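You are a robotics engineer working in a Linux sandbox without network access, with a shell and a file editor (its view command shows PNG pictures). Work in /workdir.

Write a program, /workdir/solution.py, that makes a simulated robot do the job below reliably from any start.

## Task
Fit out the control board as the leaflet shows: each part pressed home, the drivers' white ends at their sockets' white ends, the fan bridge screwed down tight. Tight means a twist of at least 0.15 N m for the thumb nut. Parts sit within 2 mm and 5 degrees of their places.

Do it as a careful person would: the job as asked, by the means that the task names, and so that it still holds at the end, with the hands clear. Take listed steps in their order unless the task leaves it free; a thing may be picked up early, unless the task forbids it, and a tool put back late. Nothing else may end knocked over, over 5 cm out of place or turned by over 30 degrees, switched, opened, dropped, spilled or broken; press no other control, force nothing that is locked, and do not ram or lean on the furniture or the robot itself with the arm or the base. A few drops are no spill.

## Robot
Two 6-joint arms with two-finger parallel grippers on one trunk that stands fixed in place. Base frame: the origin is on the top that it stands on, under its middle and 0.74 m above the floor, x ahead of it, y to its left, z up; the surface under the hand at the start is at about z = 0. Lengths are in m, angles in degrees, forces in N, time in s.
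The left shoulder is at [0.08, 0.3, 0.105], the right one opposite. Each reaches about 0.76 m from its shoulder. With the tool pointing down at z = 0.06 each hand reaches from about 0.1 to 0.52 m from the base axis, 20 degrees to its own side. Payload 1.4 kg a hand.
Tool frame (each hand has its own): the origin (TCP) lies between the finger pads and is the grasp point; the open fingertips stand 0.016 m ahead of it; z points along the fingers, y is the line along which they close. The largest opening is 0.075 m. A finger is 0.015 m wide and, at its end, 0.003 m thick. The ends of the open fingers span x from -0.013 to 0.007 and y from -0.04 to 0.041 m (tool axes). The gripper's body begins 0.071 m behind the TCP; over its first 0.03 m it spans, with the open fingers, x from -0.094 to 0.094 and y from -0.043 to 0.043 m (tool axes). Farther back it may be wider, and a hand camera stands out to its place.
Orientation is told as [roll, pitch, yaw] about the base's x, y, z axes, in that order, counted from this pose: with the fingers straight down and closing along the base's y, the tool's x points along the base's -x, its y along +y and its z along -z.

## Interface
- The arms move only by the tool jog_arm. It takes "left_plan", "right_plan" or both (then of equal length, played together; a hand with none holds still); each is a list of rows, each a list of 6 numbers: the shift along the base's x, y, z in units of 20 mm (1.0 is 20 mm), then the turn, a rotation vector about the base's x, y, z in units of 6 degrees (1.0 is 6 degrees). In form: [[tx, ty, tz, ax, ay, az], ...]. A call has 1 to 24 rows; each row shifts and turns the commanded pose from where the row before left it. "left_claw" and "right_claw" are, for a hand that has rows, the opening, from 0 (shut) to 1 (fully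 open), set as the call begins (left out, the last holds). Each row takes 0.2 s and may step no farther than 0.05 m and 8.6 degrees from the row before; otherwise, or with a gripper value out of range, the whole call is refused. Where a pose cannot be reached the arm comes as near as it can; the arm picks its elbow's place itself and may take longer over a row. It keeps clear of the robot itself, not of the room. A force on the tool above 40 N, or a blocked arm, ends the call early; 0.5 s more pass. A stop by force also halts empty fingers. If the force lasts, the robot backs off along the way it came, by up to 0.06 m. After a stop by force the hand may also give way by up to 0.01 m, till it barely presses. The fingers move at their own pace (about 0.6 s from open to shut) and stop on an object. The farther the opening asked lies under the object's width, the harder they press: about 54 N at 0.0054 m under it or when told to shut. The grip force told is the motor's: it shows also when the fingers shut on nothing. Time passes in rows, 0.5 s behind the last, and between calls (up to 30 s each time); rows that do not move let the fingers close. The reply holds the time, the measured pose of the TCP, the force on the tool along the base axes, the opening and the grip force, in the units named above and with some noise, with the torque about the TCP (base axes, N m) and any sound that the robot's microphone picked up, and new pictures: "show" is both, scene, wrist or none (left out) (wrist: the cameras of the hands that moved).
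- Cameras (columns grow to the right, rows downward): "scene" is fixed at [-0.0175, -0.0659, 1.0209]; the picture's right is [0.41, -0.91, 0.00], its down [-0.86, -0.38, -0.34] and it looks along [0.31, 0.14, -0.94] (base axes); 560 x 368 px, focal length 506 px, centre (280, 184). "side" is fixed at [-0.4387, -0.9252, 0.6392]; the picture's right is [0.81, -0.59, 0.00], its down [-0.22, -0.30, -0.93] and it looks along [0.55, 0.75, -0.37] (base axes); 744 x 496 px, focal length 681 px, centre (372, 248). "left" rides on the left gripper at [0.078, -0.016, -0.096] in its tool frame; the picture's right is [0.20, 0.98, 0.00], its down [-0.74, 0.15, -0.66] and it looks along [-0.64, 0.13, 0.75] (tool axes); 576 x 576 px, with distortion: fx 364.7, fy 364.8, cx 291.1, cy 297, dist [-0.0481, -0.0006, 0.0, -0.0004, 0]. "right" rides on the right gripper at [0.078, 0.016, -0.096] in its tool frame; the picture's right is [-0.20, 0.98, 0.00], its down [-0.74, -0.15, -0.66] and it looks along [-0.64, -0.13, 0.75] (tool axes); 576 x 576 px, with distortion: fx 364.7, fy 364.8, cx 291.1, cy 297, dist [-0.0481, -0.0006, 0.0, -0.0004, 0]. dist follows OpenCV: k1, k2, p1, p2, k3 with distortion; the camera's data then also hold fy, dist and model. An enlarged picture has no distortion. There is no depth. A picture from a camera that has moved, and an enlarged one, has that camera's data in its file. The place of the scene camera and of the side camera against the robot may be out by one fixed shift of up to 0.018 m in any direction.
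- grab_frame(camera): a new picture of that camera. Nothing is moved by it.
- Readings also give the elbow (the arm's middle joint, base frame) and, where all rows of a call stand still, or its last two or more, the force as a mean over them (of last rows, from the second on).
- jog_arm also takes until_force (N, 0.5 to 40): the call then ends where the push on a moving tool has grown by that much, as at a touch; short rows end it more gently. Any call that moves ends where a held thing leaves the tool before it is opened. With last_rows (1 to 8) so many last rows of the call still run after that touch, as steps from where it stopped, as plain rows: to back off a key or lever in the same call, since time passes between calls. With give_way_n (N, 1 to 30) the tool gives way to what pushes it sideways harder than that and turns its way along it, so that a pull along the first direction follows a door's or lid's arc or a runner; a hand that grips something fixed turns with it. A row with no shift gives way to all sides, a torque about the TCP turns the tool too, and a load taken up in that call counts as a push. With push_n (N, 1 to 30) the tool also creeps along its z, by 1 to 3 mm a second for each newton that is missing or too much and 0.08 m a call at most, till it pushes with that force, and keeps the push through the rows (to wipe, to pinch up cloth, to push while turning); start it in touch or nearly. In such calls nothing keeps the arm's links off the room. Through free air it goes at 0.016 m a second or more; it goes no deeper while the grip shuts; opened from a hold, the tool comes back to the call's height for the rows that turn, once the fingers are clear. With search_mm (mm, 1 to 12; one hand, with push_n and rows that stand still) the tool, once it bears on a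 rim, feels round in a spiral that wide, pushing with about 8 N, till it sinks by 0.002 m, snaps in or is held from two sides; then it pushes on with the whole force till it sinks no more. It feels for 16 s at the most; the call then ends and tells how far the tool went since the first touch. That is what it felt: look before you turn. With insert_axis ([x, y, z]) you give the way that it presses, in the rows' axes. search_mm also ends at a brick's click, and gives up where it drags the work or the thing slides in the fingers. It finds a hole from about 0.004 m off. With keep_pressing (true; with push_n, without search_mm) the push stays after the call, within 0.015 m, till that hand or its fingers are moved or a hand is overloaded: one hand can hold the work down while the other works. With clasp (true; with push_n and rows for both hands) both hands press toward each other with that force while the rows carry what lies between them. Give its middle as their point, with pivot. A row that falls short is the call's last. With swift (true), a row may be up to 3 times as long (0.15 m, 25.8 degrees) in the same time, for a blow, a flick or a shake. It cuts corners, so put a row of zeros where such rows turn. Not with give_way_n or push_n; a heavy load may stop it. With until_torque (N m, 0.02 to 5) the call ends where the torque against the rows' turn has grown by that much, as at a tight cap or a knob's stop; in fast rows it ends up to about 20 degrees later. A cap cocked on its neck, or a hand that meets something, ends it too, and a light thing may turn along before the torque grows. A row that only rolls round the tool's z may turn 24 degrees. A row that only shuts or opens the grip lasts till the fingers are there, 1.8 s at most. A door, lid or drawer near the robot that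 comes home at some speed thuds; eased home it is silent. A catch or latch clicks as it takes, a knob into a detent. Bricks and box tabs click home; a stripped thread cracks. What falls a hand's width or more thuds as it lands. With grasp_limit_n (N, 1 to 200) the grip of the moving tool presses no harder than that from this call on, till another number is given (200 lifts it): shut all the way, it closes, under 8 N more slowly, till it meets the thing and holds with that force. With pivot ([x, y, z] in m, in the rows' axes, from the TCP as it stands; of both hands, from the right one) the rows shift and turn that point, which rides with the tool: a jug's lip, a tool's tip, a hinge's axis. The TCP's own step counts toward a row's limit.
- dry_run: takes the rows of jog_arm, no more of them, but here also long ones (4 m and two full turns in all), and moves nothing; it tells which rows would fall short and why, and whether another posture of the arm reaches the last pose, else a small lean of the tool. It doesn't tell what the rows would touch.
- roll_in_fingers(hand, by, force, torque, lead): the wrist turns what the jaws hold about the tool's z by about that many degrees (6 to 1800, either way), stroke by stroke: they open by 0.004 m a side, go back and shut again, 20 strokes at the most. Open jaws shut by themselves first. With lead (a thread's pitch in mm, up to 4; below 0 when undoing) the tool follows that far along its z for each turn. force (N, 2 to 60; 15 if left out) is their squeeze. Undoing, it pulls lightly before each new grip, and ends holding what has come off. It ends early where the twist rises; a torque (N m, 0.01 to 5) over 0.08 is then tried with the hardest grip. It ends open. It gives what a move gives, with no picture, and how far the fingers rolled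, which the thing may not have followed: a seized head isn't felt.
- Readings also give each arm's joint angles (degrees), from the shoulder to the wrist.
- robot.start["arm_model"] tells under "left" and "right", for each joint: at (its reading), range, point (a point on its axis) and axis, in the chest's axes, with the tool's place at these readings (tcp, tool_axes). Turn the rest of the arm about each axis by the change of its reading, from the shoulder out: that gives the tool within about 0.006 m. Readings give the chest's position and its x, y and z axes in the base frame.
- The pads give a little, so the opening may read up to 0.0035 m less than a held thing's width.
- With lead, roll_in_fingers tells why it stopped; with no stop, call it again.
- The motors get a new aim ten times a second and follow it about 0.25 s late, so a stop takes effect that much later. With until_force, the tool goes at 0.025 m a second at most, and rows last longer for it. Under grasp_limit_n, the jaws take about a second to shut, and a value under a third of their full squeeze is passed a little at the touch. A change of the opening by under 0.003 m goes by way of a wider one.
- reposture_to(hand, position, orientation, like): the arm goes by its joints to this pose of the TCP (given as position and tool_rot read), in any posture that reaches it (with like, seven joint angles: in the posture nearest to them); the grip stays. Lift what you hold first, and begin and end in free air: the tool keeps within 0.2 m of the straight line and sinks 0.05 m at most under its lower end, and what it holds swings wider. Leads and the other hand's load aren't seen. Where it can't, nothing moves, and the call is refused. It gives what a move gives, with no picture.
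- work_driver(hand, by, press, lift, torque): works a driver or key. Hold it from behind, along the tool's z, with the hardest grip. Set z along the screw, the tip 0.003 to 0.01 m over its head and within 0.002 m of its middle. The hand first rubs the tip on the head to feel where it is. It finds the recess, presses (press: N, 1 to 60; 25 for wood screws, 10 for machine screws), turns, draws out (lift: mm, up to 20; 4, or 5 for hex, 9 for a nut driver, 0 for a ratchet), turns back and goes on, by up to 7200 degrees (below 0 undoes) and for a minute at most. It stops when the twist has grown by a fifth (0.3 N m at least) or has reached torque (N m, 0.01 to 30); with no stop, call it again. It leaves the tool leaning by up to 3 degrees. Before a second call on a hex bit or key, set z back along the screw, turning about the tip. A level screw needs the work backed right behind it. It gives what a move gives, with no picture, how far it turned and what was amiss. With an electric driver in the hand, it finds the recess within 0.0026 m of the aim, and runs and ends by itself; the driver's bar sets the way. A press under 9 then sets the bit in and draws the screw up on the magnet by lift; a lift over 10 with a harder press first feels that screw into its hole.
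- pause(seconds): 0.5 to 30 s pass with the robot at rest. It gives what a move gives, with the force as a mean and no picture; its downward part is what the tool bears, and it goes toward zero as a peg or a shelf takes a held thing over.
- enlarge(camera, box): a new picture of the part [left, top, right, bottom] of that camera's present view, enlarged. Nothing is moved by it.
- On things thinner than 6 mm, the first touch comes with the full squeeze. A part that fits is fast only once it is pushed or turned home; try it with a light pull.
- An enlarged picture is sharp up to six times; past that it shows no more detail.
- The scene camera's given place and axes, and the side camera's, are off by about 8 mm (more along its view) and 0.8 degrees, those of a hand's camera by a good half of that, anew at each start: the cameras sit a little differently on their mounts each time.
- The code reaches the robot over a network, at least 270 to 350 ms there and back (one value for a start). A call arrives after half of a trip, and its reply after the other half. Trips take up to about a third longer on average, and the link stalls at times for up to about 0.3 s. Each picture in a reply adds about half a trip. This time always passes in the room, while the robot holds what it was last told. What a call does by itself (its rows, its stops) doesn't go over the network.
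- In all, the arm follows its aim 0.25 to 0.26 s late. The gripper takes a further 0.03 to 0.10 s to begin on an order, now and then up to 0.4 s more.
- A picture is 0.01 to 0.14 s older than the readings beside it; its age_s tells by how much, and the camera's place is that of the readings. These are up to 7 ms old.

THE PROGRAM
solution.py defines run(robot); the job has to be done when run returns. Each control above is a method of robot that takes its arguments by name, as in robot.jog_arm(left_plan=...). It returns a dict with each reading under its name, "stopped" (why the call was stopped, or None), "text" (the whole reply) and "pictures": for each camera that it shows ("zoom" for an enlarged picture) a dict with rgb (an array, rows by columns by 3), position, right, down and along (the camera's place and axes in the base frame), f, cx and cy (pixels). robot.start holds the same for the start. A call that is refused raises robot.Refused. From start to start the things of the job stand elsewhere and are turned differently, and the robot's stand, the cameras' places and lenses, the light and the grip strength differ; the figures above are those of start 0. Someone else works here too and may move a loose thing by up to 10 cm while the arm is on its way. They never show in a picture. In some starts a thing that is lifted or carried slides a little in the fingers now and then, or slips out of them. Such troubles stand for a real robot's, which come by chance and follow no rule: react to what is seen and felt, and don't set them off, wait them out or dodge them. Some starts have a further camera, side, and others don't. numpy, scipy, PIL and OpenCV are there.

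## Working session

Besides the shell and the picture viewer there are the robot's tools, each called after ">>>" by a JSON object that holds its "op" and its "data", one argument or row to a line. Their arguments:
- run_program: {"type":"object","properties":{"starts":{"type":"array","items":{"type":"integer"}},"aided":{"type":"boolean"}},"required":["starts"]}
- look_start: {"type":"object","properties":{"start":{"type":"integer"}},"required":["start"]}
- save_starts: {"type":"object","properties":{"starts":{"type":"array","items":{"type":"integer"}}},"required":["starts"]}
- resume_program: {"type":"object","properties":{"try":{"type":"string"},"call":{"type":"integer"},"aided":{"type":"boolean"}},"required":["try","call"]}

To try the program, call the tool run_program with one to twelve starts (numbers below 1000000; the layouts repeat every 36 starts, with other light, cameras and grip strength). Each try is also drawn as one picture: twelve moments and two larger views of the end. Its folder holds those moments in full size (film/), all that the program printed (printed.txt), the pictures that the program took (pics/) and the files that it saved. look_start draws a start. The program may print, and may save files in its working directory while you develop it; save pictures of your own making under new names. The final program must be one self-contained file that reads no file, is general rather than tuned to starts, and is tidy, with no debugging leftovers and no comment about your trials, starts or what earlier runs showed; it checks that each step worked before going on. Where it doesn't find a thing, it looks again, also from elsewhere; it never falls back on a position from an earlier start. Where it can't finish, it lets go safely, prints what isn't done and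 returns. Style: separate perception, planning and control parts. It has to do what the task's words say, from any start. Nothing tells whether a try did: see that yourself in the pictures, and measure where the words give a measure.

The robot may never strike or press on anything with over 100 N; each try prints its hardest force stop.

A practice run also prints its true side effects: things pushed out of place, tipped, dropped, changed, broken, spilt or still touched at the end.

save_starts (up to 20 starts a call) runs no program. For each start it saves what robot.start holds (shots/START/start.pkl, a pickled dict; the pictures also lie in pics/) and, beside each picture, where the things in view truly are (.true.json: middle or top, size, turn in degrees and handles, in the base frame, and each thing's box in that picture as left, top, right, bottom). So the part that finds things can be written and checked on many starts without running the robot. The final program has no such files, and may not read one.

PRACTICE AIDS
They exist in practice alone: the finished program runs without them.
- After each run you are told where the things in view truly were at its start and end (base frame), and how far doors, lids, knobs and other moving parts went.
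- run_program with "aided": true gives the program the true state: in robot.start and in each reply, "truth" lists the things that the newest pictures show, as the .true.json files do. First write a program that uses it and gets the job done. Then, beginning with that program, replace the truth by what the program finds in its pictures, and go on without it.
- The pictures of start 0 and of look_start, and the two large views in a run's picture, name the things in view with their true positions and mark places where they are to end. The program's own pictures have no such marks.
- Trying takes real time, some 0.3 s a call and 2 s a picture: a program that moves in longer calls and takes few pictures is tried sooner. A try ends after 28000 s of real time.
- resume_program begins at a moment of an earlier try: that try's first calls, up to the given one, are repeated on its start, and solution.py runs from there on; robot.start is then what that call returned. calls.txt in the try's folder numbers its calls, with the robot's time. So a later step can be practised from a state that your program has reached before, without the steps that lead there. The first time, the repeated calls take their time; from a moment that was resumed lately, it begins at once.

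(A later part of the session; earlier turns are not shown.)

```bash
    "sky": ((40, 125, 205), 2), "red": ((210, 35, 35), 2), "yellow": ((230, 170, 25), 3), "green": ((60, 150, 75), 3),
    "orange": ((230, 110, 30), 3), "pcb": ((25, 105, 55), 2), "tan": ((200, 150, 90), 3), "pink": ((232, 150, 165), 3),
}
MATERIAL_INDEX = {name: i for i, name in enumerate(MATERIALS)}
HUES = unit(np.array([colour for colour, _ in MATERIALS.values()], float))
SHADE_RANK = np.array([rank for _, rank in MATERIALS.values()])
def blade(u,width,length,ch):
    w=width/2
    return [(u-w,0),(u-w,-length+ch),(u-w+ch*0.8,-length),(u+w-ch*0.8,-length),(u+w,-length+ch),(u+w,0)]
def driver(p,colour='blue'):
    S=[block(0,0,p['w'],p['d'],0,p['h1'],'black'),block(0,0,p['w2'],p['d2'],p['h1'],p['h2'],colour),
       block(0,p['wy'],p['ww'],p['wd'],p['h2'],p['wh'],'white',radius=.3),block(0,p['sy'],p['sw'],p['sd'],p['h2'],p['sh'],colour)]
    for k in range(6): S.append(block((k-2.5)/5*(p['sw']-p['ft']),p['sy'],p['ft'],p['sd'],p['sh'],p['top'],colour,fine=0<k<5))
    for sx in(-1,1):
        for k in range(8): S.append(block(sx*p['px'],(k-3.5)*p['pp'],p['pt'],p['pt'],-p['pl'],0,'brass',fine=0<k<7))
    return S
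DRIVER=dict(w=15.2,d=20.3,h1=2.5,w2=15.2,d2=20.3,h2=4.1,wy=-8.1,ww=15,wd=4,wh=8.6,sy=2,sw=14,sd=14,sh=7,ft=1.1,top=17,px=6.35,pp=2.54,pt=.7,pl=6)
def plug(p):
    S=[block(0,0,p['w'],p['d'],0,p['h'],'green',radius=.5)]
    for x,w in((p['x1'],p['w1']),(p['x2'],p['w2'])): S.append(Solid(blade(x,w,p['pl'],1.),1,p['py']-p['pd']/2,p['py']+p['pd']/2,'green'))
    for sx in(-1,1):
        S.append(marking(rectangle(sx*p['qx'],p['qy'],p['qw'],p['qd']),2,p['h'],1,'black'))
        S.append(Solid(circle(sx*p['cx'],p['cz'],p['cd']),1,-p['d']/2,-p['d']/2-p['ch'],'metal'))
        S.append(marking(rectangle(sx*p['cx'],p['cz'],p['cd']*.95,.8),1,-p['d']/2-p['ch'],-1,'black',fine=True))
    return S
PLUG=dict(w=17,d=11.6,h=15,x1=-3.6,w1=6.4,x2=4.4,w2=4.6,pl=8,pd=7,py=0,qx=3.8,qy=.8,qw=4.6,qd=5,cx=3.8,cz=9,cd=4.6,ch=.3)
def relay(p):
    S=[block(0,0,p['w'],p['d'],0,p['h'],'yellow',radius=p['r'])]
    for x in(p['x1'],p['x2'],p['x3']): S.append(Solid(blade(0,p['bw'],p['pl'],1.2),0,x-.4,x+.4,'metal'))
    return S
RELAY=dict(w=22.5,d=15,h=26,r=.6,x1=-7.8,x2=2.6,x3=7.6,bw=6.3,pl=8)
def fuse(p,colour='red'):
    S=[block(0,0,p['w'],p['d'],0,p['h'],colour,radius=.4),block(0,0,p['cw'],p['cd'],p['h'],p['top'],colour,radius=.4)]
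    for sx in(-1,1): S.append(Solid(blade(sx*p['bx'],p['bw'],p['pl'],1.),1,-.35,.35,'metal'))
    return S
FUSE=dict(w=18.5,d=4.5,h=10.3,cw=19.1,cd=5.1,top=12.3,bx=4.65,bw=5.2,pl=6.5)
def nut(p):
    return [Solid(circle(0,0,p['nd'],24),2,0,p['nh'],'metal'),Solid(circle(0,0,p['d'],32),2,p['nh'],p['h'],'metal'),
            marking(circle(0,0,p['td'],32),2,p['h'],1,'white'),marking(circle(0,0,p['hole']),2,p['h']+.03,1,'black')]
NUT=dict(nd=12,nh=10,d=22.5,h=22,td=20.5,hole=5.4)
def bridge(p):
    S=[block(0,0,p['w'],p['d'],0,p['h'],'orange',radius=.5)]
    for sx in(-1,1):
        x=sx*p['fx']
        S+=[marking(circle(sx*p['hx'],0,p['hole']),2,p['h'],1,'black'),block(x,0,p['fw'],p['fw'],p['h'],p['top'],'black'),marking(circle(x,0,p['hub'],24),2,p['top'],1,'white')]
        S+=[marking(circle(x+a*p['sx'],b*p['sx'],p['sd'],12),2,p['top']+.3,1,'metal',fine=True) for a in(-1,1) for b in(-1,1)]
    return S
BRIDGE=dict(w=172,d=44,h=4,fx=24,hx=76,hole=6.5,fw=40,top=14.5,hub=16,sx=16,sd=4.4)
def board(p):
    S=[block(0,0,p['w'],p['d'],-1.6,0,'pcb'),block(0,0,p['bw'],p['bd'],-p['z'],-p['z']+p['bh'],'pcb',radius=1.)]
    for k in range(4):
        x=-45+30*k
        S+=[block(x,p['sy'],p['sw'],p['sd'],0,p['sh'],'black'),block(x,p['sy']-p['sd']/2-p['wd']/2,p['ww'],p['wd'],0,p['wh'],'white')]
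        S+=[marking(rectangle(x+s*6.35,p['sly'],p['slw'],p['sll']),2,p['sh'],1,'slot',fine=True) for s in(-1,1)]
        S.append(Solid(circle(x,p['cy'],p['cd']),2,0,p['ch'],'metal'))
    for x in(p['p1'],p['p2']):
        S+=[block(x,p['py'],p['pw'],p['pd'],0,p['ph'],'green'),marking(rectangle(x,p['py'],p['pmw'],p['pmd']),2,p['ph'],1,'pcb',fine=True)]
    for x in(p['f1'],p['f2']):
        S+=[block(x,p['fy'],p['fw'],p['fd'],0,p['fh'],'black')]+[marking(rectangle(x+s*p['fsx'],p['fy'],p['fsw'],p['fsd']),2,p['fh'],1,'slot',fine=True) for s in(-1,1)]
    S+=[block(p['rx'],p['ry'],p['rw'],p['rd'],0,p['rh'],'black')]+[marking(rectangle(p['rx']+p[s],p['ry'],p['rsw'],p['rsd']),2,p['rh'],1,'slot',fine=True) for s in('r1','r2','r3')]
    for s in(-1,1):
        S+=[Solid(circle(s*p['ox'],p['oy'],p['od'],6,30),2,0,p['oh'],'brass'),Solid(circle(s*p['ox'],p['oy'],p['td']),2,p['oh'],p['th'],'metal')]
        S+=[marking(circle(s*p['kx'],t*p['ky'],p['kd']),2,p['kh'],1,'metal') for t in(-1,1)]
    for k,x in enumerate([p['m1']+6*i for i in range(11)]+[p['m2']+6*i for i in range(9)]):
        for y,m in((p['my1'],'black'),(p['my2'],'tan' if (k if k<11 else k-11)%2==0 else 'black')):
            S+=[block(x,y,p['mw'],p['md'],0,p['mh'],'metal',fine=True),marking(rectangle(x,y,p['mi'],p['md']),2,p['mh'],1,m,fine=True)]
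    S+=[block(p['ix'],p['iy'],p['iw'],p['iw'],0,p['ih'],'black'),block(p['ix'],p['iy'],p['il'],p['ip'],0,p['iz'],'metal'),block(p['ix'],p['iy'],p['ip'],p['il'],0,p['iz'],'metal')]
    return S
BOARD=dict(w=180,d=110,bw=194,bd=124,z=14,bh=5,sy=30,sw=19,sd=24,sh=8.5,wd=3,ww=19,wh=8.5,sly=30,slw=3,sll=21,cy=53,cd=6,ch=9,p1=-68,p2=-36,py=-28,pw=19,pd=13,ph=9,pmw=15.5,pmd=9,
 f1=-3,f2=30,fy=-28,fw=21,fd=7.5,fh=9,fsx=4.65,fsw=7.6,fsd=3,rx=66,ry=-28,rw=24,rd=17,rh=10,r1=-7.8,r2=2.6,r3=7.6,rsw=3,rsd=8.5,ox=76,oy=30,od=10.4,oh=34,td=5,th=48,kx=85,ky=50,kd=5,kh=1.5,
 m1=-80,m2=32,my1=0,my2=-9,mw=3.4,md=1.6,mh=.8,mi=2,ix=0,iy=-3,iw=14,ih=1.5,il=17,ip=12,iz=.4)
E
cat > dev/env.py <<'E'
import sys,pickle,time
sys.path.insert(0,'/workdir/dev')
for f in('src/00_head.py','src/10_geometry.py','dev/models0.py','src/30_fit.py'): exec(compile(open('/workdir/'+f).read(),f,'exec'))
from util import pics
def draw(view,shape,T,im=None,col=(0,255,255),blockers=()):
    im=np.clip(view.rgb[...,::-1],0,255).astype(np.uint8).copy() if im is None else im
    o=Outline(view,shape,T,3,blockers)
    for p in o.pixels: im[int(round(p[1])),int(round(p[0]))]=col
    return im
def tile(ims,c,out,sc=1):
    h=max(i.shape[0] for i in ims); w=max(i.shape[1] for i in ims); r=(len(ims)+c-1)//c
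    m=np.zeros((r*h,c*w,3),np.uint8)
    for k,i in enumerate(ims): m[k//c*h:k//c*h+i.shape[0],k%c*w:k%c*w+i.shape[1]]=i
    cv2.imwrite(out,cv2.resize(m,None,fx=sc,fy=sc,interpolation=cv2.INTER_AREA))
E
cat > dev/t1.py <<'E'
exec(open('/workdir/dev/env.py').read())
from types import SimpleNamespace as NS
K={'driver':NS(shape=Shape(driver(DRIVER)),colour='blue'),'gold':NS(shape=Shape(driver(DRIVER,'gold')),colour='gold'),'plug':NS(shape=Shape(plug(PLUG)),colour='green'),'relay':NS(shape=Shape(relay(RELAY)),colour='yellow'),
 'fuse':NS(shape=Shape(fuse(FUSE)),colour='red'),'sky':NS(shape=Shape(fuse(FUSE,'sky')),colour='sky'),'nut':NS(shape=Shape(nut(NUT)),colour=None),'bridge':NS(shape=Shape(bridge(BRIDGE)),colour='orange')}
UPS=[EZ,-EZ,EX,-EX,EY,-EY]
res={}
for run in['005_start0','005_start5','005_start10','005_start3','005_start7','008_start1']:
    for n,p in pics(run).items():
        base=n.rstrip('0123456789_')
        if base not in K: continue
        v=View(p); c=np.array(p['truth']['centre'])*1000; t=time.time(); best=None
        for kn in {'driver':['driver','gold'],'fuse':['fuse','sky']}.get(base,[base]):
            k=K[kn]
            if k.colour and likeness(v.rgb,k.colour).sum()<3000: continue
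            ups=[EZ] if base in('nut','bridge') else UPS
            rots=[rot(EZ*y)@rot_between(u,EZ) for u in ups for y in range(0,360 if base!='nut' else 1,15 if base!='bridge' else 5)]
            for T in search_part(v,k,c,rots,22,keep=6):
                f=fit_shape(v,k.shape,T,belief(10,8),reach=2.0 if base!='bridge' else 6)
                sc=f.evidence+COLOUR_WEIGHT*colour_evidence(v,k,f.pose)
                if best is None or sc>best[0]: best=(sc,f,kn)
        if best is None: continue
        sc,f,kn=best; res[run,n]=(kn,f.pose,f.support)
        print(run,n,kn,'score %.0f sup %.2f'%(sc,f.support),'dc',np.round(apply(f.pose,K[kn].shape.centre)-c,1),'up',np.round(f.pose[2,:3],2),'t %.1f'%(time.time()-t))
pickle.dump(res,open('/workdir/tmp/init.pkl','wb'))
E
python3 dev/t1.py
```

```text
005_start0 bridge0_1 bridge score 1318 sup 0.49 dc [-0.4  2.5  4.8] up [-0.    0.04  1.  ] t 3.8
005_start0 bridge0_2 bridge score 1247 sup 0.46 dc [-7.5 -4.4  1.5] up [-0.05 -0.04  1.  ] t 3.7
005_start0 bridge0_4 bridge score 2132 sup 0.76 dc [-13.1  -2.    8.3] up [-0.06  0.01  1.  ] t 4.7
005_start0 bridge0_5 bridge score 1480 sup 0.49 dc [ -7.9 -11.6  -6.1] up [ 0.05 -0.04  1.  ] t 4.0
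005_start0 driver1_0 driver score 279 sup 0.72 dc [1.2 9.7 9.4] up [-0.02 -0.07  1.  ] t 1.2
005_start0 driver1_1 driver score 143 sup 0.46 dc [ 1.8  4.  -6.3] up [-0.02  0.06  1.  ] t 1.2
005_start0 driver1_2 driver score 273 sup 0.60 dc [-7.9 -1.   1.6] up [-0.01 -0.05  1.  ] t 1.0
005_start0 driver1_4 driver score 156 sup 0.57 dc [-5.2 -2.4 -7.3] up [-0.05 -0.06  1.  ] t 1.0
005_start0 driver1_5 driver score 200 sup 0.36 dc [ -5.9 -12.1  -5.7] up [-0.15 -0.05  0.99] t 0.9
005_start0 driver1_6 driver score 172 sup 0.62 dc [ 4.4 -8.6 -4.2] up [-0.02 -0.06  1.  ] t 1.1
005_start0 plug6_1 plug score 163 sup 0.69 dc [-5.7 16.7  4.8] up [-0.05 -0.01  1.  ] t 0.7
005_start0 plug6_2 plug score 122 sup 0.65 dc [-8.1  3.  12.2] up [-0.05 -0.01  1.  ] t 0.7
005_start0 plug6_4 plug score 114 sup 0.69 dc [-3.8  4.2  5.7] up [-0.06 -0.05  1.  ] t 0.7
005_start0 plug6_5 plug score 186 sup 0.82 dc [ 2.5 -5.8  5.4] up [-0.08 -0.02  1.  ] t 0.7
005_start0 fuse7_1 sky score 102 sup 0.72 dc [-0.1 11.5  3.5] up [-0.02  1.    0.01] t 0.6
005_start0 fuse7_2 sky score 94 sup 0.68 dc [-3.  -0.4  8.9] up [ 0.01 -1.   -0.01] t 0.6
005_start0 fuse7_4 sky score 143 sup 0.88 dc [-3.1 -0.3  5.3] up [ 0.02 -1.    0.  ] t 0.6
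005_start0 fuse7_5 sky score 82 sup 0.55 dc [ 3.7 -5.7  0.3] up [-0.04  1.    0.05] t 0.6
005_start0 fuse8_1 fuse score 99 sup 0.50 dc [-2.6 14.8  1.2] up [-0.05 -0.99  0.11] t 0.6
005_start0 fuse8_2 fuse score 95 sup 0.77 dc [-7.5  5.  13. ] up [0.06 1.   0.02] t 0.5
005_start0 fuse8_4 fuse score 131 sup 0.84 dc [-6.7  5.8  9.3] up [0.01 1.   0.04] t 0.5
005_start0 fuse8_5 fuse score 98 sup 0.74 dc [ 2.  -0.7  6.8] up [0.07 1.   0.05] t 0.5
005_start0 relay9_0 relay score 214 sup 0.43 dc [ 4.   1.5 -6.5] up [-0.09 -1.    0.03] t 0.6
005_start0 relay9_1 relay score 208 sup 0.82 dc [-4.2 14.1 10. ] up [-1.   -0.05  0.03] t 0.7
005_start0 relay9_2 relay score 224 sup 0.55 dc [-0.9  5.2  8.9] up [0.   0.04 1.  ] t 0.8
005_start0 relay9_4 relay score 257 sup 0.87 dc [-4.5  4.8  6.7] up [-0.03 -0.08  1.  ] t 0.8
005_start0 relay9_5 relay score 281 sup 0.56 dc [ 4.  -1.5  3.8] up [-0.02 -0.09  1.  ] t 0.8
005_start0 relay9_6 relay score 230 sup 0.88 dc [3.9 4.7 6.7] up [-0.01  0.05  1.  ] t 0.7
005_start0 nut10_0 nut score -18 sup 0.27 dc [-6.  12.8  1.3] up [ 0.11 -0.07  0.99] t 0.1
005_start0 nut10_1 nut score -37 sup 0.18 dc [ -2.3  19.3 -17. ] up [-0.1   0.05  0.99] t 0.1
005_start0 nut10_2 nut score -36 sup 0.22 dc [  6.6 -12.5 -12.2] up [-0.02 -0.01  1.  ] t 0.1
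005_start0 nut10_3 nut score 13 sup 0.47 dc [-14.7   8.    4. ] up [ 0.06 -0.11  0.99] t 0.1
005_start0 nut10_4 nut score 15 sup 0.44 dc [-15.3  10.5  11.7] up [0.04 0.06 1.  ] t 0.1
005_start0 nut10_5 nut score 5 sup 0.43 dc [2.  0.4 9.7] up [0.04 0.09 1.  ] t 0.1
005_start0 nut10_6 nut score 30 sup 0.55 dc [-10.9  12.9  14.7] up [-0.04  0.11  0.99] t 0.1
005_start5 driver2_0 driver score 229 sup 0.85 dc [-2.5 -3.2  5.4] up [-0.03  0.   -1.  ] t 1.2
005_start5 driver2_1 driver score 302 sup 0.82 dc [ 0.5 -0.8  6.4] up [ 0.    0.04 -1.  ] t 2.3
005_start5 driver2_2 driver score 323 sup 0.82 dc [-4.3 -1.4  4.9] up [ 0.01  0.   -1.  ] t 1.9
005_start5 driver2_4 driver score 257 sup 0.82 dc [-3.3 -2.2  5.9] up [-0.01  0.01 -1.  ] t 2.0
005_start5 driver2_5 driver score 337 sup 0.87 dc [-6.7 -2.8  3.5] up [-0.03 -0.02 -1.  ] t 1.8
005_start5 driver2_6 driver score 229 sup 0.80 dc [-3.1 -4.   6.9] up [-0.02  0.01 -1.  ] t 0.9
005_start5 driver3_0 driver score 308 sup 0.72 dc [-0.5 -2.9  4.3] up [-1.   -0.03 -0.06] t 1.7
005_start5 driver3_1 driver score 347 sup 0.71 dc [0.  1.  4.5] up [-1.   -0.04 -0.04] t 1.7
005_start5 driver3_2 driver score 230 sup 0.68 dc [-3.8 -2.8  4.1] up [-1.   -0.   -0.04] t 1.9
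005_start5 driver3_4 driver score 287 sup 0.70 dc [-1.9 -2.9  4.8] up [-1.   -0.02 -0.04] t 1.9
005_start5 driver3_5 driver score 278 sup 0.79 dc [-3.2 -6.1  2.8] up [-1.    0.01 -0.07] t 1.9
005_start5 driver3_6 driver score 320 sup 0.76 dc [ 0.1 -3.3  5.8] up [-1.   -0.01 -0.05] t 1.7
005_start10 driver4_0 gold score 280 sup 0.80 dc [ 1.8 14.2  2.5] up [-0.99 -0.05 -0.09] t 1.1
005_start10 driver4_1 gold score 212 sup 0.76 dc [-3.7  9.4 -4.2] up [-0.99 -0.07 -0.07] t 1.1
005_start10 driver4_2 gold score 269 sup 0.73 dc [ -8.8   9.2 -10.7] up [-0.99 -0.06 -0.09] t 1.2
005_start10 driver4_4 gold score 243 sup 0.62 dc [-9.4 10.4  0.7] up [-0.99 -0.06 -0.09] t 1.2
005_start10 driver4_5 gold score 297 sup 0.67 dc [-6.4  6.9 -4.6] up [-0.99 -0.04 -0.1 ] t 1.2
005_start10 driver4_6 gold score 317 sup 0.74 dc [-6.3 -2.1  1.9] up [-0.99 -0.07 -0.08] t 1.0
005_start10 plug5_0 plug score 193 sup 0.72 dc [ 3.9 12.6  3.4] up [ 0.05 -1.   -0.04] t 0.5
005_start10 plug5_1 plug score 47 sup 0.34 dc [-0.2 20.9 15.6] up [ 0.04 -1.    0.02] t 0.5
005_start10 plug5_2 plug score 143 sup 0.64 dc [ 1.6 19.3 16.1] up [ 0.08 -1.   -0.02] t 0.5
005_start10 plug5_4 plug score 195 sup 0.77 dc [ 0.9 19.7  7. ] up [ 0.06 -1.   -0.04] t 0.5
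005_start10 plug5_5 plug score 167 sup 0.64 dc [-0.1 13.9  5.5] up [ 0.07 -1.   -0.04] t 0.6
005_start10 plug5_6 plug score 178 sup 0.64 dc [-5.6 18.8 10.1] up [ 0.07 -1.    0.06] t 0.5
005_start10 plug6_0 plug score 147 sup 0.62 dc [ 7.6  5.9 -0. ] up [ 1.   -0.06  0.01] t 0.5
005_start10 plug6_1 plug score 187 sup 0.69 dc [ 4.1 17.4 12.9] up [ 1.   -0.09 -0.03] t 0.5
005_start10 plug6_2 plug score 166 sup 0.74 dc [ 5.4 12.9 14.1] up [ 1.   -0.09 -0.02] t 0.5
005_start10 plug6_4 plug score 166 sup 0.74 dc [ 6.  14.7  4.4] up [ 1.   -0.08  0.  ] t 0.5
005_start10 plug6_5 plug score 124 sup 0.72 dc [3.7 7.5 2.2] up [ 1.   -0.08  0.02] t 0.5
005_start10 plug6_6 plug score 133 sup 0.62 dc [ 0.2 15.2  7.3] up [ 1.   -0.1  -0.03] t 0.5
005_start3 driver1_0 driver score 275 sup 0.75 dc [ 2.9 -9.3  2. ] up [ 1.    0.03 -0.01] t 2.6
005_start3 driver1_1 driver score 344 sup 0.78 dc [5.3 0.2 5.6] up [1.   0.01 0.03] t 2.0
005_start3 driver1_2 driver score 225 sup 0.71 dc [ 1.3 -4.7  9.4] up [ 1.   -0.01  0.01] t 1.7
005_start3 driver1_4 driver score 324 sup 0.86 dc [ 2.7 -5.1  2.4] up [1.   0.01 0.01] t 1.7
005_start3 driver1_5 driver score 321 sup 0.76 dc [ -2.6 -10.3   2.8] up [ 1.    0.01 -0.04] t 1.8
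005_start3 driver1_6 driver score 290 sup 0.79 dc [ 1.3 -3.7  3.2] up [ 1.    0.   -0.01] t 1.7
005_start3 fuse8_0 fuse score 126 sup 0.74 dc [-0.1  5.6  3.6] up [ 0.06 -0.98 -0.2 ] t 0.4
005_start3 fuse8_1 fuse score 76 sup 0.75 dc [-3.4  6.2  3.3] up [-0.01  0.99 -0.17] t 0.4
005_start3 fuse8_2 fuse score 71 sup 0.79 dc [-7.1 -6.1  1.6] up [ 0.01  0.98 -0.2 ] t 0.4
005_start3 fuse8_4 fuse score 111 sup 0.71 dc [-6.7 -6.2  3.7] up [-0.01  0.99 -0.16] t 0.4
005_start3 fuse8_5 fuse score 113 sup 0.75 dc [ -1.5 -14.3  -2.2] up [-0.02  0.97 -0.23] t 0.4
005_start3 fuse8_6 fuse score 95 sup 0.46 dc [13.1 -8.6  5.6] up [ 0.03 -1.    0.05] t 0.4
005_start3 relay9_0 relay score 264 sup 0.71 dc [-1.1  4.4  5.2] up [-1.    0.02  0.01] t 0.6
005_start3 relay9_1 relay score 279 sup 0.60 dc [-3.4  7.   4.1] up [-1.    0.04 -0.06] t 0.6
005_start3 relay9_2 relay score 155 sup 0.70 dc [-5.2 -5.2  2.2] up [-1.   -0.03  0.02] t 0.7
005_start3 relay9_3 relay score 244 sup 0.78 dc [-5.  -6.1  5.3] up [-1.    0.01  0.01] t 0.6
005_start3 relay9_4 relay score 241 sup 0.67 dc [-3.9 -4.6  1.1] up [-1.    0.01 -0.02] t 0.7
005_start3 relay9_5 relay score 272 sup 0.48 dc [ -2.2 -11.9  -3. ] up [-1.    0.03  0.03] t 0.7
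005_start3 relay9_6 relay score 252 sup 0.77 dc [ 7.1 -7.3  3.7] up [ 1.   -0.07 -0.02] t 0.6
005_start7 relay9_0 relay score 272 sup 0.52 dc [-5.8  2.6  9.8] up [-0.02  1.    0.03] t 0.8
005_start7 relay9_1 relay score 164 sup 0.65 dc [-14.6  -0.5   6.5] up [0.05 1.   0.  ] t 0.6
005_start7 relay9_2 relay score 242 sup 0.57 dc [-6.5  9.4 10.2] up [-0.01  1.   -0.02] t 0.6
005_start7 relay9_4 relay score 267 sup 0.56 dc [-5.6  2.7 11.7] up [ 0.05  1.   -0.03] t 0.6
005_start7 relay9_5 relay score 232 sup 0.76 dc [-0.   4.  14.5] up [0.02 1.   0.03] t 0.6
005_start7 relay9_6 relay score 244 sup 0.58 dc [-10.7  16.2   4.1] up [ 0.02 -1.   -0.04] t 0.6
008_start1 bridge0_0 bridge score 1707 sup 0.81 dc [10.7 -3.8  1.7] up [ 0.02 -0.05  1.  ] t 3.5
008_start1 bridge0_1 bridge score 1618 sup 0.58 dc [ 9.5  4.7 -2.3] up [-0.05  0.05  1.  ] t 2.5
008_start1 bridge0_2 bridge score 1976 sup 0.78 dc [6.6 6.4 1.5] up [-0.05  0.03  1.  ] t 3.1
008_start1 bridge0_3 bridge score 1468 sup 0.66 dc [0.2 1.6 7.6] up [-0.04  0.02  1.  ] t 2.7
008_start1 bridge0_4 bridge score 1297 sup 0.80 dc [-3.2  6.3 -0.7] up [ 0.04 -0.01  1.  ] t 3.3
008_start1 nut10_0 nut score 15 sup 0.44 dc [  7.9 -10.9   7.5] up [ 0.03 -0.05  1.  ] t 0.1
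008_start1 nut10_1 nut score -1 sup 0.37 dc [10.1 -3.   0.8] up [ 0.07 -0.04  1.  ] t 0.1
008_start1 nut10_2 nut score 20 sup 0.48 dc [ 6.  -1.1  7.3] up [ 0.07 -0.01  1.  ] t 0.1
008_start1 nut10_3 nut score 2 sup 0.49 dc [ 0.5 -3.2  9.2] up [0.05 0.02 1.  ] t 0.0
008_start1 nut10_4 nut score 16 sup 0.46 dc [-1.6  0.5  5.7] up [0.04 0.03 1.  ] t 0.0
008_start1 nut11_0 nut score 23 sup 0.48 dc [-9.2  3.2 -2.2] up [-0.07 -0.02  1.  ] t 0.0
008_start1 nut11_1 nut score 3 sup 0.39 dc [-3.9 -7.  -7.2] up [-0.05 -0.08  1.  ] t 0.0
008_start1 nut11_2 nut score 21 sup 0.47 dc [-4.3  0.2 -3.2] up [-0.03 -0.01  1.  ] t 0.1
008_start1 nut11_3 nut score -4 sup 0.37 dc [ 1.4  7.9 -5.7] up [0.01 0.03 1.  ] t 0.0
008_start1 nut11_4 nut score 9 sup 0.42 dc [-1.6  4.5 -2.4] up [-0.04  0.04  1.  ] t 0.0
```

```bash
cd /workdir; ls; ls dev src runs tmp; wc -l src/* dev/*.py
```

```text
dev
pics
runs
shots
solution.py
src
start0
tmp
dev:
env.py
mk.sh
models0.py
mont.py
p1.py
p2.py
p3.py
p4.py
p5.py
plotj.py
probe_lib.py
t1.py
tile.py
truth.py
util.py

runs:
003_start0
004_start0
005_start0
005_start10
005_start3
005_start5
005_start7
006_start0
007_start1
007_start19
008_start1

src:
00_head.py
10_geometry.py
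30_fit.py

tmp:
a.png
b.png
init.pkl
m0.png
m1.png
m2.png
m3.png
   17 src/00_head.py
  179 src/10_geometry.py
  266 src/30_fit.py
   14 dev/env.py
   74 dev/models0.py
   13 dev/mont.py
   22 dev/p1.py
   30 dev/p2.py
   36 dev/p3.py
   17 dev/p4.py
   30 dev/p5.py
   15 dev/plotj.py
  129 dev/probe_lib.py
   24 dev/t1.py
   12 dev/tile.py
   31 dev/truth.py
   27 dev/util.py
  936 total
```

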